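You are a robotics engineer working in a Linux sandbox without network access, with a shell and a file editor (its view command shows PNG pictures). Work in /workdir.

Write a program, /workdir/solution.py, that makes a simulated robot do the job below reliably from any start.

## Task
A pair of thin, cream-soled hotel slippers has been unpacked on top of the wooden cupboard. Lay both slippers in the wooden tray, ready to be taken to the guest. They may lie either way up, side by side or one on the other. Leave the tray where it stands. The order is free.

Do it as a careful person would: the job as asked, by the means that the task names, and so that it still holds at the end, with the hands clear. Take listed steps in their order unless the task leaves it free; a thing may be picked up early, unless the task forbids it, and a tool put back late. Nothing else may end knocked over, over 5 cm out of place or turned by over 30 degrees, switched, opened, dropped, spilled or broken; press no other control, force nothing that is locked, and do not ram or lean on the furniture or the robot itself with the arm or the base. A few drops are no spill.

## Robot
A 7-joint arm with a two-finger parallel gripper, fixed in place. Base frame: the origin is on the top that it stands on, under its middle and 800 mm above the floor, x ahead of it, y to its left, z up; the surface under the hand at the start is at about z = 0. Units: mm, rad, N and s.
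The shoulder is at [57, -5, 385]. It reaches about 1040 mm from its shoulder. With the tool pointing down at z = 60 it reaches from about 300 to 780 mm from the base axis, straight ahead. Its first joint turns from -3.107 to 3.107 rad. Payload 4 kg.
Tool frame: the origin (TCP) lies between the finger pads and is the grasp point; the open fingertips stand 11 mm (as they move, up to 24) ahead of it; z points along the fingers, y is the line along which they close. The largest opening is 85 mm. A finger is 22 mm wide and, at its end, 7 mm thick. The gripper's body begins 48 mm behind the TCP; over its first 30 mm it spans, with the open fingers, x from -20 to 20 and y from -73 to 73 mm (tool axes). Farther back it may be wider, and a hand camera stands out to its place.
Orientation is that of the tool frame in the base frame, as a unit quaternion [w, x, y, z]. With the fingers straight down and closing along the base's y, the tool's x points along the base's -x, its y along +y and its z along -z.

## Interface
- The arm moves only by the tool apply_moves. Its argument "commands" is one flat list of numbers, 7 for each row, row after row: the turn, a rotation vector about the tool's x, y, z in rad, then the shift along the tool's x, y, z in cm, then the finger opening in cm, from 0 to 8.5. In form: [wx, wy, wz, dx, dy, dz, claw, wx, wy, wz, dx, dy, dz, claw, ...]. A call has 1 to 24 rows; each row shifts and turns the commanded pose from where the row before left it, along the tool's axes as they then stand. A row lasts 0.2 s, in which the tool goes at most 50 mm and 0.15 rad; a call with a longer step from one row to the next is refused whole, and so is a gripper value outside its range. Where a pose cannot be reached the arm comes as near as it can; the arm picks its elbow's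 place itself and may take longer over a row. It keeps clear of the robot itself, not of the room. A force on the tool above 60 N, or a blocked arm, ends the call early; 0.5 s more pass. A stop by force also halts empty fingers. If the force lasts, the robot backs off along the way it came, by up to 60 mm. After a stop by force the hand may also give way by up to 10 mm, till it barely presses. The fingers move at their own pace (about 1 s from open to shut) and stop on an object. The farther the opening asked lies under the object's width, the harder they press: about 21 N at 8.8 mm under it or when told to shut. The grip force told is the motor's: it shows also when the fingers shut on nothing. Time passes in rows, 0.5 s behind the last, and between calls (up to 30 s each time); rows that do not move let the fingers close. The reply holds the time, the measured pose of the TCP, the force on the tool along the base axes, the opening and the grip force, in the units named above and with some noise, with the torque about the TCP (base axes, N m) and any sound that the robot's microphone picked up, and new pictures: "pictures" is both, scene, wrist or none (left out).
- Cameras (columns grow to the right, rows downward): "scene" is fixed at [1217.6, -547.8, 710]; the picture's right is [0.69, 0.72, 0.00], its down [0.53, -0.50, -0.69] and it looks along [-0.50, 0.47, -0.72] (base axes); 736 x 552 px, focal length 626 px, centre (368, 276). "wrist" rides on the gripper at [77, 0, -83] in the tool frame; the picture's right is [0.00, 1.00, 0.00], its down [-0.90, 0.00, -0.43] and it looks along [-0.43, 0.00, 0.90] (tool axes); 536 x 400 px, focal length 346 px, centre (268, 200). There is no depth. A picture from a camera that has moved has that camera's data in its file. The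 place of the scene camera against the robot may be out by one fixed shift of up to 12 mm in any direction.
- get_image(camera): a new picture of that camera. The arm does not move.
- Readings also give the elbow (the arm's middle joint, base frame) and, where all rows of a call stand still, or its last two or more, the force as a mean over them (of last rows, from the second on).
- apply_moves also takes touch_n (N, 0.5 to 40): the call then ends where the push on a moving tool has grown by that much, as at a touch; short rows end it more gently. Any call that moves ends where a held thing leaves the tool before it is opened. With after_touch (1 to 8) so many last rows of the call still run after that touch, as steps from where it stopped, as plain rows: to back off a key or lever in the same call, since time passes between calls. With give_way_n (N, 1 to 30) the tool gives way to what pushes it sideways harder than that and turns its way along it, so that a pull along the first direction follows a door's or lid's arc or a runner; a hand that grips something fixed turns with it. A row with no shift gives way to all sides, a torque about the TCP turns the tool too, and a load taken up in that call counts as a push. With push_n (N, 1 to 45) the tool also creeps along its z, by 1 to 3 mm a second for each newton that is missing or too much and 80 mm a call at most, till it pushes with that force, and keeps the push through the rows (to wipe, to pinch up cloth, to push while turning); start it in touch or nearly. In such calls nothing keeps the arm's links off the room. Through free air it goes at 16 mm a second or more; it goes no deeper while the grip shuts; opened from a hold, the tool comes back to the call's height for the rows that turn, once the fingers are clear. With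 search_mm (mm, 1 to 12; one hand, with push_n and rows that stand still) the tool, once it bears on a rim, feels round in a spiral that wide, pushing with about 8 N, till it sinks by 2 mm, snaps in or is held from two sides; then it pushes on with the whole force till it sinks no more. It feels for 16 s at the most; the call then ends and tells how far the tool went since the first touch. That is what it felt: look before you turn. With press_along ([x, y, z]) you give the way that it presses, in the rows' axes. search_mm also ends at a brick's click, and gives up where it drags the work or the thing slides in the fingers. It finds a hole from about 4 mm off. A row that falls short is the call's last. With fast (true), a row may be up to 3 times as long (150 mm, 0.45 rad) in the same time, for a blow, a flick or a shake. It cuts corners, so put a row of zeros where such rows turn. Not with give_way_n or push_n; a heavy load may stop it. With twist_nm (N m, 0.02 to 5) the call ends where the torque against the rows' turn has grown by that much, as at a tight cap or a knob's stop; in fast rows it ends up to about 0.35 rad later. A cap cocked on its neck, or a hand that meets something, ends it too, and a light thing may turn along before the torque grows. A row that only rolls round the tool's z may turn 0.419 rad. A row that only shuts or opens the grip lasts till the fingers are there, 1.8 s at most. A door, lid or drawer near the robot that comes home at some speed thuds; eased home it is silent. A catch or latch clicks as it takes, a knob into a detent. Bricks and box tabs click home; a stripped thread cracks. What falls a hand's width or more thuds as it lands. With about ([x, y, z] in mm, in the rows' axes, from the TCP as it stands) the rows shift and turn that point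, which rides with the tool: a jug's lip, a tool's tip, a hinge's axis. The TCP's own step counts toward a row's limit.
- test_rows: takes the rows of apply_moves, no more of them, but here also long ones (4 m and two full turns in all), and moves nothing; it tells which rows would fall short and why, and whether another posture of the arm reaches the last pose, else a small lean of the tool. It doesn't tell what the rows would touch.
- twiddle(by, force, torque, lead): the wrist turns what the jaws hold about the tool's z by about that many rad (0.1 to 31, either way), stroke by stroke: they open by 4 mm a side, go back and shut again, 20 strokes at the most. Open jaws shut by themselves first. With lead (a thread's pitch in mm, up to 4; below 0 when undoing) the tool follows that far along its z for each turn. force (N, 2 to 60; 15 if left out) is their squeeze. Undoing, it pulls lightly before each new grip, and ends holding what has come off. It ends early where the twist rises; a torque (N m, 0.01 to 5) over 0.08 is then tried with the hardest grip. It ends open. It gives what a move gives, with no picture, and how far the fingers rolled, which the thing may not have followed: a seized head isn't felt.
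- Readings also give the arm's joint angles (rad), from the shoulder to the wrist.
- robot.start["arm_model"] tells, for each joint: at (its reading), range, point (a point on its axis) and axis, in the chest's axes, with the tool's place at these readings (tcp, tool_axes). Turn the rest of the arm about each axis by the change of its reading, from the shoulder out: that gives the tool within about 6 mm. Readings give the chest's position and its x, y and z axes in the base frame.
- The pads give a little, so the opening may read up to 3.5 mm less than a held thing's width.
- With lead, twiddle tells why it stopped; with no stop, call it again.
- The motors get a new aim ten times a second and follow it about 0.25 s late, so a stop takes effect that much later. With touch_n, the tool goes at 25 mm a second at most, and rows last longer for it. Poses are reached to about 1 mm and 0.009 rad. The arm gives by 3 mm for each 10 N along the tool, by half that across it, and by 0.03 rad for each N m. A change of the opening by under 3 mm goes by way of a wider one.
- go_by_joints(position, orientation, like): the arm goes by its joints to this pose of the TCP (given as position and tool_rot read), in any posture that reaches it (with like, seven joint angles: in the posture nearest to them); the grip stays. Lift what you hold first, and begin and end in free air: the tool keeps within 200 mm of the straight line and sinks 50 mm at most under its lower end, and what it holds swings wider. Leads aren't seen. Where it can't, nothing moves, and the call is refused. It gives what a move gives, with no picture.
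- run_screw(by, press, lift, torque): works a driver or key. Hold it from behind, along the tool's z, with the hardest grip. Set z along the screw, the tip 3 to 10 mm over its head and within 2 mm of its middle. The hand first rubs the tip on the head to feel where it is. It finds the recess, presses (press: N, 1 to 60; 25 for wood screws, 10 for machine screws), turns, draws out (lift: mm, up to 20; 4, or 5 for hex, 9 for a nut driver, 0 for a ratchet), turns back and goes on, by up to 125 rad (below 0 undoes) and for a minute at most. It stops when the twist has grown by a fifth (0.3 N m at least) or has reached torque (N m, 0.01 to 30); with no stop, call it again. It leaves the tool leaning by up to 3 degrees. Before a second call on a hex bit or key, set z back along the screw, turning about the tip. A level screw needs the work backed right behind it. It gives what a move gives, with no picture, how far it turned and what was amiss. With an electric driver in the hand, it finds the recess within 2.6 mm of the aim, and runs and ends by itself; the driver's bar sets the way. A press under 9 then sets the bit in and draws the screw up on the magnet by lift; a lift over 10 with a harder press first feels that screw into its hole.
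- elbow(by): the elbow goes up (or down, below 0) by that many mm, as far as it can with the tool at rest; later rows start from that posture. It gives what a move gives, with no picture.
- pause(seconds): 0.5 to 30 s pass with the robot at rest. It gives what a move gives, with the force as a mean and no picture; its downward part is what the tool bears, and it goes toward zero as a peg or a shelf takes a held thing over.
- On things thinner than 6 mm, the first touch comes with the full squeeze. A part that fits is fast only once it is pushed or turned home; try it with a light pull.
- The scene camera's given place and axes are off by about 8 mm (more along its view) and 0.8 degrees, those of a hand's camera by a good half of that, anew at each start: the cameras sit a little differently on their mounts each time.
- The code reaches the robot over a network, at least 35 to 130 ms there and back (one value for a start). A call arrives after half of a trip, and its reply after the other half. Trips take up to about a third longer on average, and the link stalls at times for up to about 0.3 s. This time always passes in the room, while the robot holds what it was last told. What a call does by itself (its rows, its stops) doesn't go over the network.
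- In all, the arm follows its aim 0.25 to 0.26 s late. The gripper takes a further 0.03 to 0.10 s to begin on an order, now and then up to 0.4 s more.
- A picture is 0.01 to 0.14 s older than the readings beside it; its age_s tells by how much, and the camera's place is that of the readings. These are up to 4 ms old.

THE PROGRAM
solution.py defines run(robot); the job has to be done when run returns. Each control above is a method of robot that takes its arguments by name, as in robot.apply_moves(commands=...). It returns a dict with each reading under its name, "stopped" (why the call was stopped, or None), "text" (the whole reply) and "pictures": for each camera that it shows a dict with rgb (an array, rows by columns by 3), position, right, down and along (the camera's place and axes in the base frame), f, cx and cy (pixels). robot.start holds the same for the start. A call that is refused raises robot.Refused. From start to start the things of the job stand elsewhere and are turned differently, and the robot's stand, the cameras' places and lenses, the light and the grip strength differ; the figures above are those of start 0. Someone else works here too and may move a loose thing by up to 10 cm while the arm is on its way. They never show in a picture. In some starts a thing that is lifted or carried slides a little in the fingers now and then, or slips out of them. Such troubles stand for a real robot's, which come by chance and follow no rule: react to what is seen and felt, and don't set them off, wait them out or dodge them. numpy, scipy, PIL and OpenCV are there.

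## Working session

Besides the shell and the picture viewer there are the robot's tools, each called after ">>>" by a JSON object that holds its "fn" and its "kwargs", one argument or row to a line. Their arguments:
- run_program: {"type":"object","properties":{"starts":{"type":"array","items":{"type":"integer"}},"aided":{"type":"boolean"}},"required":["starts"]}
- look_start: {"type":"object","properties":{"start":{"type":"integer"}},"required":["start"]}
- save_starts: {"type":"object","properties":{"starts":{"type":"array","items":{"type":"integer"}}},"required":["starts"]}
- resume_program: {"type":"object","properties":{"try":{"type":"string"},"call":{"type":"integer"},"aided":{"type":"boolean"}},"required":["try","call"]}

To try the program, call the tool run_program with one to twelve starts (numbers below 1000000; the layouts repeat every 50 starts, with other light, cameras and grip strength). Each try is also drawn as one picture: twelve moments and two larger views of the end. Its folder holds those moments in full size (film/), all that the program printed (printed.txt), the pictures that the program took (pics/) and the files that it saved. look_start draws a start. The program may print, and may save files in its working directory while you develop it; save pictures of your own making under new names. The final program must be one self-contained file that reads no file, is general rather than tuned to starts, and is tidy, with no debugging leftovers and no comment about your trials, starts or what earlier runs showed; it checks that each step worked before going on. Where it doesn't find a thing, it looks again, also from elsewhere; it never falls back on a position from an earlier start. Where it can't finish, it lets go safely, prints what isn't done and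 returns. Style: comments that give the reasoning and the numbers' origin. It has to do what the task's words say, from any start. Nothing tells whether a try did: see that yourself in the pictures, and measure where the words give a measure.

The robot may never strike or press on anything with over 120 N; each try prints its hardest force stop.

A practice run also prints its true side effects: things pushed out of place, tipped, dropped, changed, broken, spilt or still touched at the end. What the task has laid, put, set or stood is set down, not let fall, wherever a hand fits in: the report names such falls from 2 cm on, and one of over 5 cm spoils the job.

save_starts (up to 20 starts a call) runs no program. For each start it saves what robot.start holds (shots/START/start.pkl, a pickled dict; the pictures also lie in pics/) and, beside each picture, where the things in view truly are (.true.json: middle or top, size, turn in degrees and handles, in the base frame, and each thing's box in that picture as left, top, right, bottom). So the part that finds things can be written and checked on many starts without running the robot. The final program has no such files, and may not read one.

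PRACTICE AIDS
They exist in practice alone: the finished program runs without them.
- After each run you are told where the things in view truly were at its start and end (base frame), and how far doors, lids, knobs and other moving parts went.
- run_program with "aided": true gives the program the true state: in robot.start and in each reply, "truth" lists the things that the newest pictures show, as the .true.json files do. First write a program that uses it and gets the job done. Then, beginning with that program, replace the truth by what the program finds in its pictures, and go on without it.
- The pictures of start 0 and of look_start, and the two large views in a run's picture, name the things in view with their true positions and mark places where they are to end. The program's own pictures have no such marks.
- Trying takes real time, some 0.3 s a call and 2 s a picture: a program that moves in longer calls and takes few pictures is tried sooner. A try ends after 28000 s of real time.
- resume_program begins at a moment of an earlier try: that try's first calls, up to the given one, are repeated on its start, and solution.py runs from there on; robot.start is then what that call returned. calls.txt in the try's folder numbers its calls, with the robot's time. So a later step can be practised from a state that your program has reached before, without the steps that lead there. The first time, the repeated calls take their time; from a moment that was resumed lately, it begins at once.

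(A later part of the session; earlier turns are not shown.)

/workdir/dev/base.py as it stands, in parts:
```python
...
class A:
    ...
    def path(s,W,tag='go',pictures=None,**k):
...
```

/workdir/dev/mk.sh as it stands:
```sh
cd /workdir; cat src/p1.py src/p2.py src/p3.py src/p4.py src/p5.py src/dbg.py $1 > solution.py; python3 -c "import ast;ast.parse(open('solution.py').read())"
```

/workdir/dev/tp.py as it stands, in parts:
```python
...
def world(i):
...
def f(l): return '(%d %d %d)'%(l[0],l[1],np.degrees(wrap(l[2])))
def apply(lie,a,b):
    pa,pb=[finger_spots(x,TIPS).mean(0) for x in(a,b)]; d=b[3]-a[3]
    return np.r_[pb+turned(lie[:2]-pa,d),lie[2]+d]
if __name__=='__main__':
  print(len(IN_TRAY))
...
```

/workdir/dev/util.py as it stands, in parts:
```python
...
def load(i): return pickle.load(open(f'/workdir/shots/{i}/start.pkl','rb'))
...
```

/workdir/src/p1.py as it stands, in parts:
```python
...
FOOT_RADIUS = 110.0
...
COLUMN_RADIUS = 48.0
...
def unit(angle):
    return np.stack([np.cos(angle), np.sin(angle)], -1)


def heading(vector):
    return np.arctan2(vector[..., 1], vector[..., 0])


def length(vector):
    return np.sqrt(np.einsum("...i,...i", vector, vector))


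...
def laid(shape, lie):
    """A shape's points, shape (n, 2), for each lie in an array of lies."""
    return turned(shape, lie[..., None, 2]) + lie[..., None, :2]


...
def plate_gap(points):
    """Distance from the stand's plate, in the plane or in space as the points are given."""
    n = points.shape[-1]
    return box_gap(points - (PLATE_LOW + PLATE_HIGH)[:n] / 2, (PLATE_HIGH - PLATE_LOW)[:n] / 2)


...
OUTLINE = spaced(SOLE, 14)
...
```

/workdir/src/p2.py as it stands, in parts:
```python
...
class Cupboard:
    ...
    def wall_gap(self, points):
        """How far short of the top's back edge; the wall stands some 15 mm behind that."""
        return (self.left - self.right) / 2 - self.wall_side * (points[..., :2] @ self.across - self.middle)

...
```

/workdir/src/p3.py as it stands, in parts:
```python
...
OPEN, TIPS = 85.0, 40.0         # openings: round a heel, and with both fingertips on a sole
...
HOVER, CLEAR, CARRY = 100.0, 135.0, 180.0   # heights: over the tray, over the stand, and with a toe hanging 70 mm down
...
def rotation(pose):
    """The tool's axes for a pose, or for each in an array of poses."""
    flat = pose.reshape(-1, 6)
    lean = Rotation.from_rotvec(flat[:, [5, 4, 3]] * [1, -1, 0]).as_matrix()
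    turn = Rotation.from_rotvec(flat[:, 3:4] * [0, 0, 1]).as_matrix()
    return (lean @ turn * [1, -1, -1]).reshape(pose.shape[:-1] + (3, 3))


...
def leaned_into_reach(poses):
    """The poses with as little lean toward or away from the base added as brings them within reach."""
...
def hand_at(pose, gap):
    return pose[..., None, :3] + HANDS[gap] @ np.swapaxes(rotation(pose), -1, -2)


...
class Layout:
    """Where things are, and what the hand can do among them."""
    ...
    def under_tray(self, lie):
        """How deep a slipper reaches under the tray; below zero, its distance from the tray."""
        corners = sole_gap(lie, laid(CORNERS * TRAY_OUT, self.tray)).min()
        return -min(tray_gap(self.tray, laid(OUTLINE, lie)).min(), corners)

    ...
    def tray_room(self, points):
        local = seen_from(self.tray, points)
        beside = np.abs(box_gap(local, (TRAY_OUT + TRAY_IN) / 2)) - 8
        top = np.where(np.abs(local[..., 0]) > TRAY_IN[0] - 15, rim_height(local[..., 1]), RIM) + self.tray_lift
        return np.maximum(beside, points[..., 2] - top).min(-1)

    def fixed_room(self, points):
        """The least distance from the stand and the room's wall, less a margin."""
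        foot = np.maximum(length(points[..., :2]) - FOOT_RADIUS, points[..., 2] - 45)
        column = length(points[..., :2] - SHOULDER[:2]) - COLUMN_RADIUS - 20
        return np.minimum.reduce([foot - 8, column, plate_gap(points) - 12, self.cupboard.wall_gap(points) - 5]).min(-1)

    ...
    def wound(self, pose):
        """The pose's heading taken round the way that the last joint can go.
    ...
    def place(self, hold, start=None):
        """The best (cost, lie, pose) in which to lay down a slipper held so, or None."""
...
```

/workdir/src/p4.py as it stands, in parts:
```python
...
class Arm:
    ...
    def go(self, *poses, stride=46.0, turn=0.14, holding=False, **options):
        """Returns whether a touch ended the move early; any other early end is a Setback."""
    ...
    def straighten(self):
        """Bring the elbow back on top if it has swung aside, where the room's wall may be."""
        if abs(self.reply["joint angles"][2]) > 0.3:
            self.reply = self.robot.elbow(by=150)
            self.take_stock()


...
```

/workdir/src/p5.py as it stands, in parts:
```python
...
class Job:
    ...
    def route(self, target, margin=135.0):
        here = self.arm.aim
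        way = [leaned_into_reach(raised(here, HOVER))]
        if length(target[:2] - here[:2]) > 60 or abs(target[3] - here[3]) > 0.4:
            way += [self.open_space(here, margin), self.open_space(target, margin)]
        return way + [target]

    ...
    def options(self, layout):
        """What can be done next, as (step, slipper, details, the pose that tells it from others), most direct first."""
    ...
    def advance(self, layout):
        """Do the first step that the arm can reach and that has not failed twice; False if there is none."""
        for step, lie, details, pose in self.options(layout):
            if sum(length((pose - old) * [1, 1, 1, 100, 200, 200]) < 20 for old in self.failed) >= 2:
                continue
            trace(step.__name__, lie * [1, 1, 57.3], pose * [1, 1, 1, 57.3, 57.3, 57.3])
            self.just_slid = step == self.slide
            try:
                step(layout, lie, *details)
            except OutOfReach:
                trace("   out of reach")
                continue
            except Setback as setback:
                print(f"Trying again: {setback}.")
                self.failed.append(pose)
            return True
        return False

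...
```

>>> {"fn": "run_program", "kwargs": {
  "starts": [24,47,8,41,40,15]
}}

```text
start 24: the program ran to its end; ended at 199 s after 91 calls; force stops 0; side effects: none; picture: runs/021_start24/film.png
truly, at the start (base frame, mm): grey-edged slipper middle [28.0, 362.0, 6.0]; tea tray top [-21.0, 897.0, 9.0], turned -70.0 degrees; grey-edged slipper middle [-119.0, 358.0, 6.0]
truly, at the end (base frame, mm): grey-edged slipper middle [-26.0, 901.0, 23.0]; tea tray top [-21.0, 897.0, 9.0], turned -70.0 degrees; grey-edged slipper middle [-61.0, 896.0, 15.0]
truly, parts that move: top amenity cupboard drawer slides from 0 (shut) to 308 (open) mm: 0 at the start, 0 to 0 on the way, 0 at the end; middle amenity cupboard drawer slides from 0 (shut) to 308 (open) mm: 0 at the start, 0 to 0 on the way, 0 at the end
t 15 q [ 1.8  0.7  0.4  0.9 -0.3  0.9  0.2] tray (-24 900 110) out (-121 372 -87) (28 355 98) in
pick_and_lay [-120.8  371.7  272.7] [-125.5  472.6   11.   272.7    0.    -0. ]
   close [ 0.9 -0.2] z 6 sole 32/32
   down [-0.5  0.1  1.4] [-1.0, -0.3, -0.3]
   gap 70.6 26.5 [1.0, -2.2, 9.5]
      h 70.4 24.8 
      h 70.4 23.5 
   toe 199 slope 6 behind 114
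      h 69.7 20.8 
      h 69.1 19.2 
   tray change [1.  0.2 0.1]
   toe 44 slope -30 behind 120
      h 69.6 20.4 
      h 69.6 20.3 
   laid [-1.1  0.8  5.9] False [0.3, -0.1, -0.5] 69.6
   open 85.3 0.1
t 99 q [ 1.6  0.5 -0.5  1.5  0.3  1.2 -0.2] tray (-24 901 109) out (27 354 97) in (-60 889 113)
slide [ 26.8 353.7  97.4] [ 26.8 443.7  31.5  97.4  -0.    0. ]
   close [1.8 2.2] z 10 sole 85/85
   press level 0.0 [1.0, -0.7, 0.9]
   slid [-0.3, -3.6, 7.0] [ 0.8 -0.5  3.3]
t 132 q [ 1.6  0.8 -0.3  0.8  0.2  1.  -0.1] tray (-24 901 109) out (28 444 97) in (-60 889 113)
pick_and_lay [ 27.8 444.   96.7] [ 39.6 343.7  11.   96.7  -0.    0. ]
   close [3.1 0.2] z 11 sole 32/32
   down [0.  0.9 1.7] [0.1, 0.9, 0.1]
   gap 72.6 32.7 [0.3, -1.0, 10.3]
      h 71.7 27.1 
      h 71.1 25.9 
   toe 201 slope 6 behind 117
      h 71.1 25.9 
   tray change [ 1.8  0.7 -0.1]
   toe 216 slope 10 behind 114
      h 71.1 25.9 
      h 71.1 26.7 
   laid [-0.7 -0.3 11.1] True [0.0, 0.4, 0.7] 71.1
   open 85.5 0.1
t 199 q [ 1.6  0.5 -0.5  1.5  0.3  1.2 -0.2] tray (-24 901 109) out in (-25 897 104) (-60 891 113)
Both slippers lie in the tray.

start 47: the program ran to its end; ended at 298 s after 169 calls; force stops 0; side effects: none; picture: runs/021_start47/film.png
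truly, at the start (base frame, mm): grey-edged slipper middle [269.0, -33.0, 6.0]; tea tray top [553.0, 53.0, 12.0], turned 136.0 degrees; grey-edged slipper middle [181.0, 108.0, 6.0]
truly, at the end (base frame, mm): grey-edged slipper middle [551.0, 61.0, 15.0]; tea tray top [553.0, 51.0, 9.0], turned 136.0 degrees; grey-edged slipper middle [531.0, 34.0, 23.0]; wooden tray middle [553.0, 51.0, 31.0], turned 136.0 degrees
truly, parts that move: top amenity cupboard drawer slides from 0 (shut) to 308 (open) mm: 0 at the start, 0 to 0 on the way, 0 at the end; left amenity cupboard door turns from 0 (shut) to 108 (open) degrees: 0 at the start, 0 to 0 on the way, 0 at the end
]
   slid [-3.3, 2.9, 10.6] [-3.2  2.1  3.1]
t 85 q [ 0.   0.7 -0.2  0.8  0.2  1.6 -0.1] tray (550 58 137) out (190 104 159) (283 -63 -9) in
pick_and_lay [282.9 -62.9 350.8] [188.4 -47.5  14.4  -9.3 -27.6   4.5]
   close [ 3. -1.] z 12 sole 12/12
   down [ 0.5 -1.6  1.4] [0.6, -0.6, 1.2]
   gap 79.8 19.9 [1.0, -0.8, 10.2]
      h 77.2 18.1 
      h 77.2 18.8 
   toe 181 slope 2 behind 123
      h 77.2 18.3 
   tray change [ 0.5 -0.5  0.1]
   toe 204 slope 8 behind 99
      h 77.2 18.5 
      h 77.2 19.1 
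   laid [-2.3 -2.   7.5] False [-0.8, -0.6, 0.5] 77.2
   open 85.3 0.0
t 140 q [ 0.   0.7 -0.3  0.8  0.2  1.6 -0.1] tray (551 58 137) out (189 104 159) in (542 71 -20)
pull [189.4 104.1 158.9] [293.4  85.3  38.3  47.   -3.4  -3.7]
   close [ 0.4 -0.4] z 10 sole 74/86
   tray close [2.8 0.2]
   press level -3.1 [-1.0, 0.0, 2.0]
   pulled [7.7, 5.1, 13.8] [7.9 5.  5.2]
   stop: stopped in row 3: the held thing left the tool; the commanded pose is now the measured one
   back [-1.0, -0.7, 1.0]
t 176 q [ 0.   0.7 -0.3  0.8  0.2  1.6 -0.1] tray (552 57 137) out (181 103 151) in (541 68 -20)
slide [180.6 103.3 151.1] [272.4  18.6  32.9  46.1  -6.9  -7.2]
   close [-2.   0.4] z 10 sole 87/87
   stop: stopped in row 11: the arm was blocked (forearm on something outside); the commanded pose is now the measured one
Trying again: stopped in row 11: the arm was blocked (forearm on something outside); the commanded pose is now the measured one.
t 204 q [ 0.   0.7 -0.3  0.8  0.2  1.6 -0.1] tray (551 57 137) out (180 103 151) in (541 68 -21)
slide [180.4 103.3 151.3] [303.5 -16.3  32.3 -43.8  -3.6   3.5]
   close [ 2.1 -0.2] z 10 sole 94/94
   press level -3.0 [-0.9, 0.9, 1.9]
   slid [-1.7, 2.8, 8.1] [-2.3  2.5  3.7]
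   stop: stopped in row 4: the held thing left the tool; the commanded pose is now the measured one
t 240 q [ 0.   0.7 -0.2  0.8  0.2  1.6 -0.1] tray (553 56 137) out (240 44 137) in (541 68 -21)
pick_and_lay [239.9  44.5 136.8] [313.5 -24.7  11.  -43.2  -0.    0. ]
   close [ 1.5 -2.8] z 11 sole 69/69
   down [ 0.7  0.1 -0.2] [-0.6, 0.1, 0.0]
   gap 79.4 19.6 [-0.2, -0.2, 11.8]
      h 77.1 18.3 
      h 77.1 18.1 
   toe 276 slope 24 behind 117
      h 77.1 18.3 
   tray change [ 0.8  0.5 -0.4]
   toe 217 slope 10 behind 114
      h 76.6 17.6 
      h 77.1 18.6 
   laid [-1.1 -0.5  8.5] True [-0.4, 0.4, 0.8] 77.1
   open 85.1 0.1
t 298 q [-0.   0.3 -0.4  1.7  0.1  1.1 -0.1] tray (552 56 137) out in (536 30 137) (541 67 -20)
Both slippers lie in the tray.

start 8: the program ran to its end; ended at 343 s after 186 calls; force stops 0; side effects: none; picture: runs/021_start8/film.png
truly, at the start (base frame, mm): grey-edged slipper middle [307.0, -44.0, 6.0]; tea tray top [515.0, 58.0, 14.0], turned -97.0 degrees; grey-edged slipper middle [284.0, 114.0, 6.0]; wooden tray middle [516.0, 58.0, 36.0], turned -97.0 degrees
truly, at the end (base frame, mm): grey-edged slipper middle [523.0, 115.0, 23.0]; tea tray top [512.0, 65.0, 9.0], turned -97.0 degrees; grey-edged slipper middle [478.0, 28.0, 15.0]; wooden tray middle [512.0, 65.0, 31.0], turned -97.0 degrees
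truly, parts that move: top amenity cupboard drawer slides from 0 (shut) to 308 (open) mm: 0 at the start, 0 to 0 on the way, 0 at the end; left amenity cupboard door turns from 0 (shut) to 108 (open) degrees: 0 at the start, 0 to 0 on the way, 0 at the end
1.3 23.3 
   tray change [ 1.2 -0.7 -0.2]
   toe 171 slope 0 behind 117
      h 71.3 23.5 
      h 71.7 25.6 
   laid [ 1.1  0.5 10.6] True [0.3, -0.3, 2.2] 71.7
   open 85.0 0.0
t 121 q [ 0.2  0.3 -0.1  1.7  0.   1.1 -0. ] tray (509 67 84) out (290 -42 15) in (481 33 -114)
pull [290.  -42.4  15.3] [344.5 -22.8  37.5  -6.5   0.   -0. ]
   close [ 4.6 -2.2] z 10 sole 77/77
   tray close [ 6.  -5.1]
   press level 0.6 [-0.8, -0.1, 1.4]
   pulled [9.2, -0.2, 16.4] [ 8.5 -0.7  6. ]
   stop: stopped in row 3: the held thing left the tool; the commanded pose is now the measured one
   back [-2.2, -0.6, -0.6]
   pulled [10.0, 1.7, 14.5] [10.2 -0.3  5.9]
   back [-3.4, -1.0, 0.7]
   pulled [10.2, 1.5, 14.7] [10.9 -0.5  5.3]
   back [-2.8, -1.4, 0.7]
t 171 q [ 0.1  0.7 -0.   0.8  0.   1.7 -0. ] tray (507 70 84) out (237 -52 26) in (480 37 -114)
pull [236.9 -51.7  25.9] [342.9 -16.2  37.5  -6.5   0.   -0. ]
   close [ 4.6 -2.1] z 10 sole 79/79
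   tray close [ 6. -3.]
   press level -0.6 [0.1, -0.4, 2.1]
   pulled [7.1, -0.1, 15.2] [ 5.7 -0.1  6.3]
   stop: stopped in row 3: the held thing left the tool; the commanded pose is now the measured one
   back [-3.0, -0.4, 0.0]
t 206 q [ 0.1  0.7 -0.   0.8  0.   1.7 -0. ] tray (507 72 83) out (217 -54 29) in (479 41 -115)
slide [216.5 -53.6  28.7] [222.9 -50.2  33.7  28.7 -17.6  -9.6]
   close [ 7.5 -3.2] z 10 sole 94/94
   press level 0.4 [0.4, -1.3, 2.2]
   slid [3.4, -0.9, 6.3] [2.  0.7 2. ]
t 244 q [ 0.3  0.7  0.3  0.8 -0.2  1.7  0.1] tray (507 71 83) out (219 -45 117) in (480 42 -115)
slide [218.8 -45.1 117.1] [249.  -87.7  33.4 -70.4  -5.   14.1]
   close [ 2.6 -2.1] z 10 sole 90/90
   press level -2.8 [-0.3, 0.1, 2.5]
   slid [-4.1, 1.7, 11.6] [-2.2  2.4  3. ]
   stop: stopped in row 4: the held thing left the tool; the commanded pose is now the measured one
t 282 q [ 0.3  0.7  0.3  0.8 -0.2  1.7  0.1] tray (507 71 83) out (232 -46 111) in (480 41 -115)
pick_and_lay [232.3 -45.5 110.6] [ 267.9 -140.    11.   -69.4   -0.     0. ]
   close [ 4.5 -8.9] z 10 sole 81/81
   down [0.  0.8 1.5] [-0.4, -0.7, 0.8]
   gap 74.9 32.8 [1.6, 0.9, 7.4]
      h 72.9 31.5 
      h 72.5 30.7 
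   toe 259 slope 20 behind 114
      h 72.5 29.3 
   tray change [-0.1 -0.8  0. ]
   toe 301 slope 30 behind 114
      h 71.0 31.7 
      h 71.7 32.9 
   laid [ 1.5 -0.1 15.8] True [0.6, -0.5, 0.9] 71.7
   open 85.1 0.0
t 343 q [ 0.4  0.2  0.2  1.8 -0.1  1.1  0.1] tray (507 71 83) out in (508 106 -90) (482 40 -118)
Both slippers lie in the tray.

start 41: the program ran to its end; ended at 197 s after 84 calls; force stops 0; side effects: none; picture: runs/021_start41/film.png
truly, at the start (base frame, mm): grey-edged slipper middle [362.0, -28.0, 6.0]; tea tray top [997.0, 35.0, 9.0], turned -49.0 degrees; grey-edged slipper middle [358.0, 119.0, 6.0]
truly, at the end (base frame, mm): grey-edged slipper middle [1006.0, 44.0, 23.0]; tea tray top [997.0, 35.0, 9.0], turned -49.0 degrees; grey-edged slipper middle [983.0, 28.0, 15.0]
truly, parts that move: top amenity cupboard drawer slides from 0 (shut) to 308 (open) mm: 0 at the start, 0 to 0 on the way, 0 at the end; middle amenity cupboard drawer slides from 0 (shut) to 308 (open) mm: 0 at the start, 0 to 0 on the way, 0 at the end
t 13 q [ 0.   0.8  0.   0.8 -0.   1.   0. ] tray (997 33 132) out (367 117 -177) (352 -32 8) in
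pick_and_lay [367.3 116.8 183.2] [468.2 122.4  11.    3.2  -0.   -0. ]
   close [2.8 2.1] z 11 sole 79/79
   down [-0.4 -1.2  0.6] [0.9, -0.4, -0.1]
   gap 73.6 32.4 [-2.5, 0.2, 12.8]
      h 71.5 28.1 
      h 71.5 28.2 
   toe 300 slope 30 behind 117
      h 71.1 27.1 
      h 71.1 27.2 
   tray change [ 1.2  0.8 -0.5]
   toe 300 slope 30 behind 117
      h 71.1 27.4 
      h 71.1 27.3 
   laid [-1.8  1.   5.2] False [0.2, 0.4, -0.2] 71.1
   open 85.1 0.0
t 93 q [ 0.1  0.2 -0.1  1.8  0.   1.1 -0. ] tray (996 33 132) out (353 -32 8) in (976 32 -45)
slide [352.7 -31.9   8.3] [442.7 -31.4  31.5   8.3   0.    0. ]
   close [2.2 2.1] z 10 sole 85/85
   press level 0.1 [0.0, 0.2, 1.9]
   slid [-2.4, 0.4, 8.0] [-0.   0.2  2.9]
t 124 q [ 0.   0.8 -0.   0.9  0.   0.9 -0. ] tray (997 33 132) out (443 -30 8) in (977 32 -45)
pick_and_lay [443.  -30.3   8.1] [343.1 -44.6  11.    8.1   0.    0. ]
   close [0.  1.8] z 12 sole 30/30
   down [ 0.2 -0.3  1.7] [0.8, -0.8, -0.3]
   gap 72.9 35.4 [0.3, -0.3, 15.9]
      h 71.1 24.7 
      h 71.1 24.8 
   toe 190 slope 4 behind 114
      h 71.1 24.9 
   tray change [ 1.   0.3 -0.4]
   toe 254 slope 18 behind 117
      h 71.1 25.3 
      h 71.1 24.7 
   laid [ 0.  -0.5  4.6] False [1.0, 0.3, -0.1] 71.1
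   open 85.1 0.0
t 197 q [ 0.2  0.2  0.   1.8  0.   1.1 -0. ] tray (997 33 132) out in (1001 45 -23) (976 32 -45)
Both slippers lie in the tray.

start 40: the program ran to its end; ended at 258 s after 140 calls; force stops 0; side effects: none; picture: runs/021_start40/film.png
truly, at the start (base frame, mm): grey-edged slipper middle [334.0, 32.0, 6.0]; tea tray top [614.0, 125.0, 13.0], turned 7.0 degrees; grey-edged slipper middle [160.0, 103.0, 8.0]; wooden tray middle [615.0, 125.0, 35.0], turned 7.0 degrees
truly, at the end (base frame, mm): grey-edged slipper middle [649.0, 140.0, 23.0]; tea tray top [614.0, 127.0, 9.0], turned 8.0 degrees; grey-edged slipper middle [563.0, 146.0, 15.0]; wooden tray middle [614.0, 127.0, 31.0], turned 8.0 degrees
truly, parts that move: left amenity cupboard door turns from 0 (shut) to 108 (open) degrees: 0 at the start, 0 to 0 on the way, 0 at the end
t 13 q [ 0.3  0.6  0.1  0.9 -0.1  1.4  0. ] tray (615 129 8) out (330 28 27) (174 93 135) in
slide [173.7  93.1 135.3] [186.9 183.2  32.9   0.3 -10.   -0. ]
   close [-0.8 -1.2] z 10 sole 84/84
   press level -1.4 [0.3, -0.4, 3.3]
   slid [0.4, -2.8, 6.6] [ 1.  -1.6  0.7]
t 52 q [ 0.4  0.6  0.4  1.  -0.3  1.4  0.2] tray (614 130 8) out (144 177 -180) (328 28 27) in
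pick_and_lay [144.5 176.7 180.2] [245.5 176.9  11.    0.2  -0.   -0. ]
   close [-3.9  0.1] z 9 sole 66/66
   down [ 0.6 -0.1  1.6] [0.0, 0.6, -0.6]
   gap 75.4 30.8 [0.5, -0.1, 9.4]
      h 72.3 27.5 
      h 72.8 25.2 
   toe 226 slope 12 behind 117
      h 73.2 25.9 
   tray change [ 0.8 -1.5  0.4]
   toe 301 slope 30 behind 117
      h 72.8 25.5 
      h 72.8 26.7 
   laid [-0.6 -0.8  7.3] True [-0.3, 0.4, 0.7] 72.8
   open 85.2 0.1
t 113 q [ 0.5  0.3  0.4  1.8 -0.1  1.2  0.1] tray (614 130 8) out (328 28 27) in (573 146 -179)
pull [327.7  28.   27.3] [396.4  68.2  37.5   8.3   0.    0. ]
   close [-0.2  0. ] z 10 sole 82/82
   tray close [0.  5.9]
   press level 0.0 [-0.1, 0.0, 1.8]
   pulled [10.1, 0.3, 14.7] [9.5 0.  6.4]
   back [-2.5, -0.8, 0.4]
   pulled [8.3, 1.4, 13.0] [8.8 1.2 6.3]
   back [-1.5, 0.2, -1.4]
   pulled [5.7, 1.5, 13.6] [6.8 0.1 5.8]
   back [-2.7, -1.0, 0.6]
t 158 q [ 0.4  0.6  0.4  1.  -0.2  1.4  0.1] tray (615 131 8) out (264 23 25) in (575 147 -179)
slide [264.3  23.4  24.9] [289.2  63.2  32.3   9.9  -4.9  -0.9]
   close [-2.5 -2.8] z 10 sole 88/88
   press level 0.4 [0.6, 0.1, 1.9]
   slid [2.2, 0.0, 8.9] [ 1.7 -0.1  3.3]
t 193 q [ 0.4  0.6  0.4  1.  -0.2  1.4  0.1] tray (615 131 8) out (301 23 101) in (576 147 -179)
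pick_and_lay [300.8  22.6 101.1] [320.2 -76.5  11.  101.1  -0.    0. ]
   close [-6.  -0.8] z 10 sole 24/24
   down [ 1.1 -0.7  2. ] [-1.4, 0.4, 0.0]
   gap 74.8 32.2 [-0.2, -0.7, 10.3]
      h 71.1 29.2 
      h 72.8 26.3 
   toe 209 slope 8 behind 114
      h 72.8 26.6 
   tray change [ 0.8  0.  -0.1]
   toe 225 slope 12 behind 114
      h 72.8 26.8 
      h 73.1 27.4 
   laid [ 0.7 -0.8 13.5] True [-0.5, 0.8, 1.6] 73.1
   open 85.1 0.2
t 258 q [ 0.3  0.2  0.1  1.8 -0.   1.1  0. ] tray (616 131 8) out in (575 144 179) (641 137 24)
Both slippers lie in the tray.

start 15: the program ran to its end; ended at 289 s after 157 calls; force stops 0; side effects: none; picture: runs/021_start15/film.png
truly, at the start (base frame, mm): grey-edged slipper middle [310.0, -30.0, 6.0]; tea tray top [630.0, -18.0, 13.0], turned 161.0 degrees; grey-edged slipper middle [290.0, 122.0, 6.0]; wooden tray middle [631.0, -18.0, 35.0], turned 161.0 degrees
truly, at the end (base frame, mm): grey-edged slipper middle [673.0, -14.0, 23.0]; tea tray top [628.0, -15.0, 9.0], turned 159.0 degrees; grey-edged slipper middle [585.0, -6.0, 15.0]; wooden tray middle [628.0, -15.0, 31.0], turned 159.0 degrees
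truly, parts that move: top amenity cupboard drawer slides from 0 (shut) to 308 (open) mm: 0 at the start, 0 to 0 on the way, 0 at the end; middle amenity cupboard drawer slides from 0 (shut) to 308 (open) mm: 0 at the start, 0 to 0 on the way, 0 at the end
 is now the measured one
t 48 q [ 0.   0.6  0.1  1.  -0.1  1.4  0. ] tray (633 -19 161) out (277 136 -176) (307 -31 7) in
pick_and_lay [277.4 135.6 184.1] [378.2 142.8  11.    4.1  -0.   -0. ]
   close [-3.2  1.5] z 10 sole 74/74
   down [ 2.3 -0.7  0.5] [-0.3, -0.1, -0.4]
   gap 71.3 25.4 [-0.4, 0.1, 11.6]
      h 70.7 23.8 
      h 69.3 21.0 
   toe 56 slope -26 behind 129
      h 69.4 22.8 
      h 69.4 22.1 
   laid [ 2.8 -1.7  7.3] False [0.3, -0.7, 1.2] 69.4
   open 85.1 0.1
Trying again: the slipper has swung down between the fingers.
t 89 q [ 0.   0.6  0.1  1.  -0.1  1.4  0. ] tray (632 -19 162) out (262 133 -177) (306 -31 7) in
pick_and_lay [262.2 132.9 183.5] [363.1 139.   11.    3.5  -0.   -0. ]
   close [-3.2  1.5] z 10 sole 66/66
   down [-0.7  0.7 -0.2] [-0.1, -0.8, 0.9]
   gap 74.0 33.5 [-0.4, -0.1, 14.3]
      h 71.4 28.4 
      h 71.2 28.0 
   toe 260 slope 20 behind 114
      h 71.2 28.2 
   tray change [-0.6 -1.6  0. ]
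   toe 223 slope 12 behind 114
      h 71.2 27.5 
      h 71.6 28.7 
   laid [ 1.6 -0.2  7.9] False [-0.4, 0.4, -0.4] 71.6
   open 85.0 0.1
t 150 q [ 0.2  0.3 -0.   1.7  0.   1.1 -0. ] tray (632 -19 161) out (307 -31 7) in (601 -12 177)
pull [306.6 -31.3   6.7] [384.3  -8.5  37.5 -33.7   0.   -0. ]
   close [-5.4 -0.6] z 10 sole 81/81
   tray close [-2.  0.]
   press level 0.5 [0.3, 0.2, 1.4]
   pulled [6.7, -2.6, 11.5] [ 7.7 -3.5  5.9]
   back [-4.1, 1.5, -0.7]
   pulled [8.6, -4.1, 14.2] [ 7.8 -3.2  6. ]
   back [-1.8, 1.7, -0.2]
   pulled [5.3, -2.8, 12.6] [ 5.  -2.5  5.6]
   back [0.6, -0.1, -0.1]
t 196 q [ 0.   0.6  0.1  1.  -0.1  1.4  0. ] tray (632 -15 159) out (255 -2 8) in (598 -8 174)
slide [255.3  -2.2   8. ] [369.   99.7  31.5   8.    0.    0. ]
   close [-3.8  0.8] z 10 sole 86/86
   press level -0.2 [-0.5, -0.6, 1.9]
   slid [-0.6, -3.5, 9.1] [-1.4 -1.2  3.2]
t 228 q [ 0.1  0.6  0.2  1.  -0.1  1.4  0.1] tray (631 -15 159) out (282 85 10) in (598 -8 174)
pick_and_lay [281.5  84.6   9.7] [187.1  68.5  14.4   9.7 -27.6  -4.7]
   close [1.  2.8] z 12 sole 12/12
   down [-1.2 -1.3  1.6] [0.7, -0.6, 0.4]
   gap 73.7 35.5 [2.3, 0.1, 13.8]
      h 71.7 29.2 
      h 71.1 29.0 
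   toe 198 slope 6 behind 99
      h 71.1 28.7 
   tray change [-0.4 -1.5 -0.4]
   toe 201 slope 6 behind 123
      h 71.1 28.7 
      h 71.7 29.6 
   laid [ 2.   0.5 13.2] True [-0.4, 0.0, 1.3] 71.7
   open 85.5 0.1
t 289 q [ 0.3  0.2  0.1  1.8 -0.   1.1  0. ] tray (632 -15 159) out in (599 -6 176) (668 -11 -25)
Both slippers lie in the tray.
```

```bash
cd /workdir && awk '$2>170 && $2<200' runs/021_start47/calls.txt | tr '\n' ';'; grep -n "out of reach\|stop:" runs/021_start*/printed.txt | grep -v "held thing" ; python3 - <<'E'
import pickle,numpy as np
s=pickle.load(open('shots/47/start.pkl','rb')); print(s['arm_model']); print(s['joint angles'], s['elbow'])
E
```

```text
98 171.3 s apply_moves;99 172.2 s elbow;100 173.2 s apply_moves;101 173.2 s get_image;102 175.4 s apply_moves;103 176.4 s apply_moves;104 176.4 s get_image;105 182.1 s test_rows;106 185.9 s apply_moves;107 185.9 s get_image;108 187.3 s apply_moves;109 190.4 s apply_moves;110 193.0 s apply_moves;111 194.5 s apply_moves;112 195.9 s apply_moves;113 198.6 s apply_moves;114 199.5 s elbow;runs/021_start47/printed.txt:40:   stop: stopped in row 11: the arm was blocked (forearm on something outside); the commanded pose is now the measured one
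{'at': [-0.67928, 0.58905, 0.11362, 1.59139, -0.07662, 0.96552, -2.32425], 'range': [[-3.05433, 3.05433], [-2.19911, 2.19911], [-3.05433, 3.05433], [0.03491, 2.53073], [-3.05433, 3.05433], [-2.04204, 2.04204], [-3.05433, 3.05433]], 'point': [[60.0, 0.0, -128.3], [56.6, -4.2, 0.0], [143.6, -82.6, 175.0], [239.0, -151.5, 349.5], [360.6, -271.9, 230.5], [420.3, -335.4, 170.2], [420.5, -335.2, 2.7]], 'axis': [[0.0, 0.0, 1.0], [0.6282, 0.778, 0.0], [-0.4323, 0.349, -0.8314], [0.6975, 0.7138, -0.063], [-0.5625, 0.5999, 0.569], [0.7295, 0.684, 0.0], [0.0, 0.0, 1.0]], 'slides': [False, False, False, False, False, False, False], 'tcp': [420.5, -335.3, -139.3], 'tool_axes': [[-1.0, 0.0001, 0.0], [0.0001, 1.0, 0.0], [0.0, 0.0, -1.0]]}
[-0.679, 0.59, 0.113, 1.592, -0.077, 0.965, -2.325] [239.2, -151.4, 731.1]
```

View /workdir/runs/021_start47/film.png

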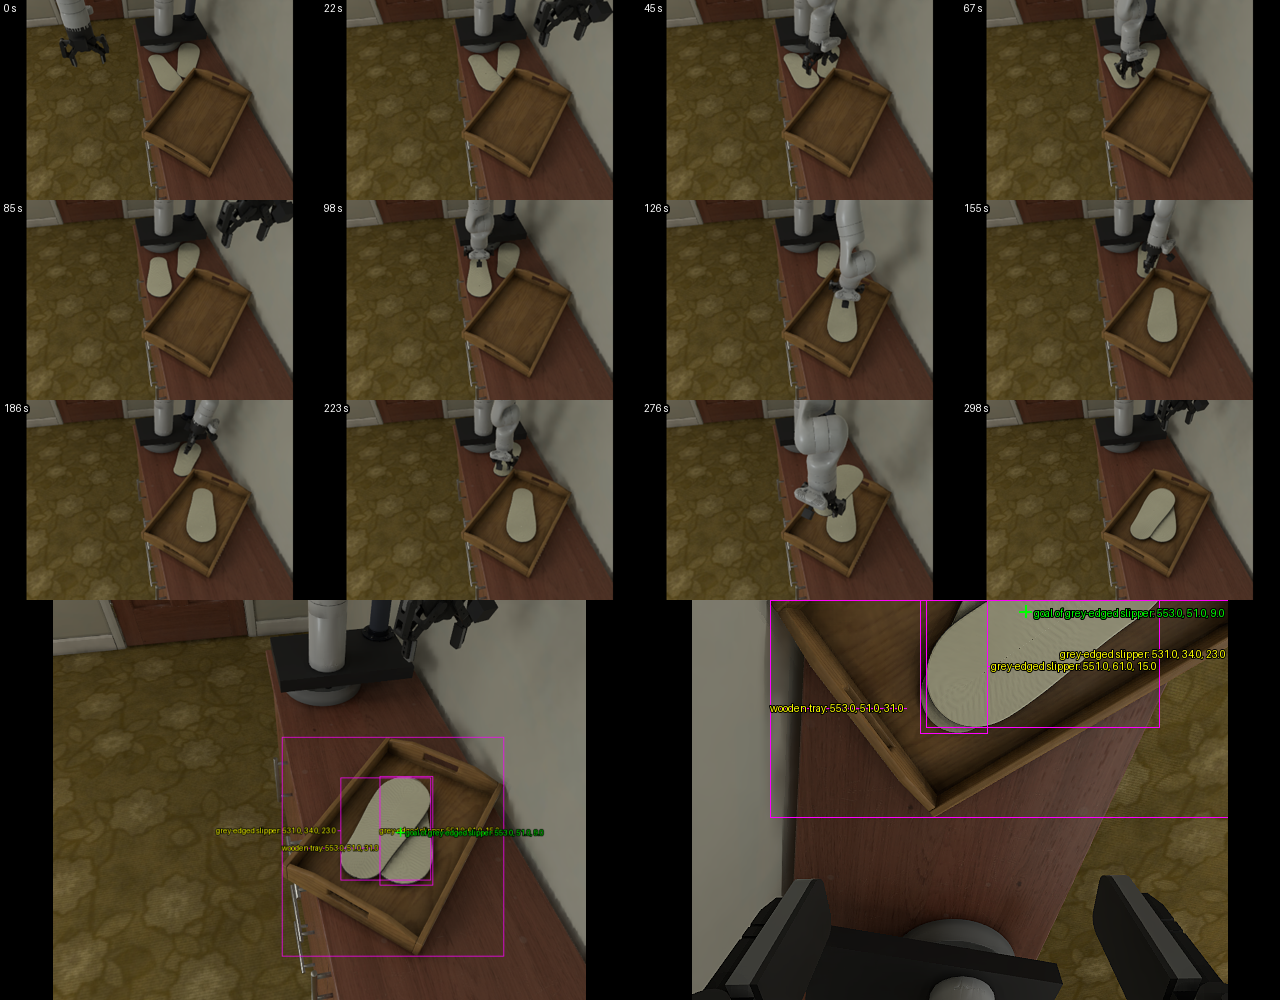

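```bash
cd /workdir && cat > dev/ed.py <<'E'
class F:
    def __init__(s,n): s.n=f'/workdir/src/{n}.py'; s.p=open(s.n).read()
    def sub(s,a,b):
        assert s.p.count(a)==1,(s.p.count(a),a)
        s.p=s.p.replace(a,b); return s
    def cut(s,a,b,new):
        i=s.p.index(a); j=s.p.index(b,i); s.p=s.p[:i]+new+s.p[j:]; return s
    def __enter__(s): return s
    def __exit__(s,t,*a):
        if t is None: open(s.n,'w').write(s.p)
E
python3 - <<'E'
import sys; sys.path.insert(0,'dev')
from ed import F
with F('p1') as f:
    f.sub('''# The arm, from its model: the shoulder, and the wrist's distance behind the TCP.
SHOULDER = np.array([60.0, 0.0, 385.0])
WRIST_BACK = 309.5
''','''# The arm, from its model: the shoulder, and the lengths on to the elbow, the wrist and the TCP.
SHOULDER = np.array([60.0, 0.0, 385.0])
UPPER_ARM, FOREARM, WRIST_BACK = 421.0, 314.0, 309.5
''')
with F('p3') as f:
    f.cut('def stretch(pose):','def in_reach','''def to_wrist(pose):
    return pose[..., :3] - WRIST_BACK * rotation(pose)[..., 2] - SHOULDER


def stretch(pose):
    """From the shoulder to the wrist; the elbow's range allows 244 to 735 mm."""
    return length(to_wrist(pose))


def elbow_spot(pose):
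    """Where the elbow is, seen from above, if it stays on top. Close to the base it stands out beyond the wrist."""
    wrist = to_wrist(pose)
    span = length(wrist)
    bend = np.arccos(np.clip((UPPER_ARM ** 2 + span ** 2 - FOREARM ** 2) / (2 * UPPER_ARM * span), -1, 1))
    return SHOULDER[:2] + UPPER_ARM * np.cos(bend + np.arcsin(wrist[..., 2] / span))[..., None] * unit(heading(wrist))


''')
    f.sub('''def finger_spots(pose, gap):''','''def wall_room(cupboard, pose, points):
    """The hand's and the elbow's distance from the room's wall, less margins: the elbow is 90 mm thick and may stray."""
    return np.minimum(cupboard.wall_gap(points).min(-1) - 5, cupboard.wall_gap(elbow_spot(pose)) - 70)


def off_the_wall(cupboard, poses):
    """The poses within reach, and shifted as far as it takes to pass the room's wall."""
    poses = leaned_into_reach(poses)
    lack = np.maximum(8 - wall_room(cupboard, poses, hand_at(poses, OPEN)), 0)
    poses[..., :2] -= lack[..., None] * cupboard.wall_side * cupboard.across
    return leaned_into_reach(poses)


def finger_spots(pose, gap):''')
    f.cut('    def fixed_room(','    def wound(','''    def fixed_room(self, pose, points):
        """The least distance from the stand and the room's wall, less a margin."""
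        foot = np.maximum(length(points[..., :2]) - FOOT_RADIUS, points[..., 2] - 45)
        column = length(points[..., :2] - SHOULDER[:2]) - COLUMN_RADIUS - 20
        stand = np.minimum.reduce([foot - 8, column, plate_gap(points) - 12]).min(-1)
        return np.minimum(stand, wall_room(self.cupboard, pose, points))

    def room(self, pose, gap):
        points = hand_at(pose, gap)
        return np.minimum(self.tray_room(points), self.fixed_room(pose, points))

''')
    f.sub("self.fixed_room(hand_at(poses, TIPS))","self.fixed_room(poses, hand_at(poses, TIPS))")
with F('p5') as f:
    f.sub('''        poses[..., 2] = CARRY
        return leaned_into_reach(poses)''','''        poses[..., 2] = CARRY
        return off_the_wall(self.cupboard, poses)''')
    f.sub('''        self.arm.go(*self.route(target, margin), target)
''','''        self.arm.go(*self.route(target, margin), target)
        self.arm.straighten()
''')
with F('p4') as f:
    f.sub('''            holding and trace("      h", self.reply["finger_gap"], self.reply["grip_force"], self.reply["text"][self.reply["text"].find("sound"):][:60] if "sound" in self.reply["text"] else "")
''','''            trace_move(self, holding)
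''')
    f.sub('''            self.reply = self.robot.elbow(by=150)
''','''            trace("   elbow before", self.reply["elbow"], elbow_spot(self.aim))
            self.reply = self.robot.elbow(by=150)
            trace("   elbow after", self.reply["elbow"], self.reply["joint angles"][2])
''')
with F('dbg') as f:
    f.sub('''def trace(*a):
    print(*a)
''','''def trace(*a):
    with open('trace.txt', 'a') as f: print(*a, file=f)
CUP = []
def trace_move(arm, holding):
    r = arm.reply
    holding and trace("      h", r["finger_gap"], r["grip_force"])
    for w in ("sound", "thud", "click", "heard"):
        if w in r["text"]: trace("      SOUND", r["text"][max(r["text"].find(w) - 40, 0):][:140].replace("\\n", "|")); break
    if CUP and CUP[0].wall_gap(np.array(r["elbow"])) < 75:
        trace("      ELBOW %.0f nominal %.0f" % (CUP[0].wall_gap(np.array(r["elbow"])), CUP[0].wall_gap(elbow_spot(arm.aim))), np.array(r["joint angles"]), 't', r['t'])
''')
    f.sub("    print('t %.0f q'","    CUP[:] = [job.cupboard]\n    trace('t %.0f q'")
E
sed -i 's/print(f"Trying again: {setback}.")/print(f"Trying again: {setback}.")\n                trace("SETBACK", setback)/' src/p5.py
sh dev/mk.sh
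python3 - <<'E'
p=open('/workdir/dev/tp.py').read()
p=p[:p.index("if __name__")]+'''
exec(open('src/p4.py').read()+open('src/p5.py').read())
def trace(*a): pass
def sim(c,tray,S,rng=None,I=None):
    job=Job.__new__(Job); job.just_slid=False; job.cupboard=c; I=I or []; out=''
    n=lambda *s: rng.normal(size=3)*np.array(s) if rng else np.zeros(3)
    for _ in range(16):
        if not S: return out
        E=[s+n(3,3,.015) for s in S]
        L=Layout(c,tray+n(3,3,.008),E,I)
        o=next(job.options(L),None)
        if o is None: return out+'STUCK tray '+f(tray)+' '.join(f(s)+'u%d'%L.under_tray(s) for s in E)
        step,lie,det,pose=o; k=[i for i,e in enumerate(E) if e is lie][0]; job.just_slid=step==job.slide
        if step==job.pick_and_lay:
            h=det[0]; cost,g,p=L.place(h,pose)
            out+='pick %d/%s tip%d; '%(np.degrees(h[0]),'H' if h[1] else 'T',np.degrees(length(p[4:]-h[0]*unit(g[2])))); I.append(g); S.pop(k)
        elif step==job.slide:
            new=apply(S[k],det[0][0],det[0][-1])+n(2,2,.03); out+='slide%s %s>%s; '%('!' if L.under_tray(lie)>-6 else '',f(S[k]),f(new)); S[k]=new
        else:
            out+='pull%d x%d; '%(k,len(det[1]))
            for a,b in det[1]:
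                new=S[k]+(apply(S[k],a,b)-S[k])*(rng.uniform(.7,1.05) if rng else 1)+n(1,1,.04)
                if length(laid(OUTLINE,new)).min()>FOOT_RADIUS-3: S[k]=new
    return out+'LOOP'
if __name__=='__main__':
  seed=int(sys.argv[1])
  for i in map(int,sys.argv[2:]) if sys.argv[2:] else range(50):
    c,tray,S=world(i); t0=time.time()
    print(i,sim(c,tray,S,np.random.default_rng(seed*100+i) if seed else None),'%.0fs'%(time.time()-t0),flush=True)
'''
open('/workdir/dev/tp.py','w').write(p)
E
(OMP_NUM_THREADS=1 python3 dev/tp.py 0 > tp0.txt 2>&1 &  OMP_NUM_THREADS=1 python3 dev/tp.py 1 > tp1.txt 2>&1; wait); sed -E 's/\([^)]*\)>\([^)]*\)//g' tp0.txt | paste - - | cut -c1-230; grep -E "STUCK|LOOP|!|Error" tp1.txt
```

```text
0 pick 0/H tip7; slide ; pick -8/T tip9;  5s	1 pick 0/T tip9; slide ; pick 0/T tip9;  6s
2 pick 0/H tip0; pick -28/T tip0;  5s	3 pick 0/H tip0; slide ; pick 0/T tip0;  5s
4 pick 0/H tip0; pick -22/T tip13;  4s	5 pick 0/H tip0; slide ; pick -8/T tip0;  7s
6 pick -22/T tip0; pull0 x3; pick 0/H tip0;  7s	7 pick 0/H tip0; pick -28/T tip0;  3s
8 pull1 x3; pick 0/H tip0; pull0 x3; pull0 x1; slide ; pick 0/H tip0;  13s	9 pick -22/T tip0; pull0 x1; pick 0/H tip0;  6s
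10 pick 0/H tip0; pick -28/T tip0;  3s	11 pick 0/H tip0; pick -22/T tip0;  5s
12 pick 0/T tip10; slide ; pick 0/T tip12;  8s	13 pick 0/T tip9; slide ; pick 0/T tip9;  7s
14 slide ; pick -28/T tip0; pull0 x2; pick 0/H tip0;  8s	15 pick -22/H tip0; pull0 x2; slide ; pick 0/H tip0;  10s
16 pull1 x2; pick 0/H tip0; pull0 x3; pull0 x2; pick -22/T tip0;  11s	17 pick 0/H tip0; pick -28/T tip0;  5s
18 pick 0/H tip4; slide ; pick -8/T tip12;  6s	19 pick 0/H tip6; slide ; pick 0/T tip4;  9s
20 pick 0/T tip12; slide ; pick 0/T tip10;  8s	21 pick -22/T tip0; pull0 x3; pick 0/H tip0;  6s
22 pick 0/H tip0; slide ; pick -8/T tip2;  6s	23 pick 0/H tip0; pick -22/T tip0;  4s
24 pick 0/T tip12; slide ; pick 0/T tip13;  4s	25 pick -8/H tip0; pick -22/T tip1;  2s
26 pick 0/H tip1; pick -14/T tip9;  5s	27 pull1 x1; pick -14/H tip0; pull0 x1; pick -28/T tip0;  7s
28 pick 0/H tip0; pick -28/T tip1;  6s	29 slide ; pick 0/H tip0; pull0 x3; slide ; pick 0/T tip0;  12s
30 pick -28/T tip0; pull0 x2; pick 0/H tip0;  6s	31 pick -22/T tip0; pull0 x2; pick 0/H tip3;  5s
32 pick -22/T tip0; pull0 x3; slide ; pick 0/H tip0;  4s	33 pick -22/H tip0; pick -22/T tip4;  5s
34 pick 0/H tip27; slide ; pick 0/T tip26;  3s	35 pick -8/H tip0; pick -28/T tip0;  5s
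36 pull0 x3; pull0 x3; slide ; pick 0/H tip0; pull0 x3; pull0 x3; pull0 x2; slide ; pick 0/H tip0;  21s	37 pick 0/H tip0; pick -28/T tip0;  4s
38 pick 0/H tip3; slide ; pick -8/T tip12;  4s	39 pick 0/H tip12; slide ; pick 0/T tip8;  5s
40 slide ; pick 0/H tip0; pull0 x3; slide ; pick 0/T tip0;  9s	41 pick 0/H tip24; slide ; pick 0/T tip25;  3s
42 pick -8/H tip1; pick -22/T tip0;  4s	43 pick -14/H tip0; pick -28/T tip4;  4s
44 pick -14/T tip0; pull0 x3; pick 0/H tip0;  5s	45 pick -28/T tip0; pull0 x1; pick 0/H tip0;  6s
46 pick -14/T tip0; pull0 x3; pick 0/H tip0;  4s	47 pull0 x1; slide ; pick -28/T tip0; pull0 x1; slide ; pick 0/H tip0;  10s
48 pick -22/T tip0; slide ; pick -8/H tip3;  9s	49 pick -14/H tip0; pick -28/T tip8;  6s
```

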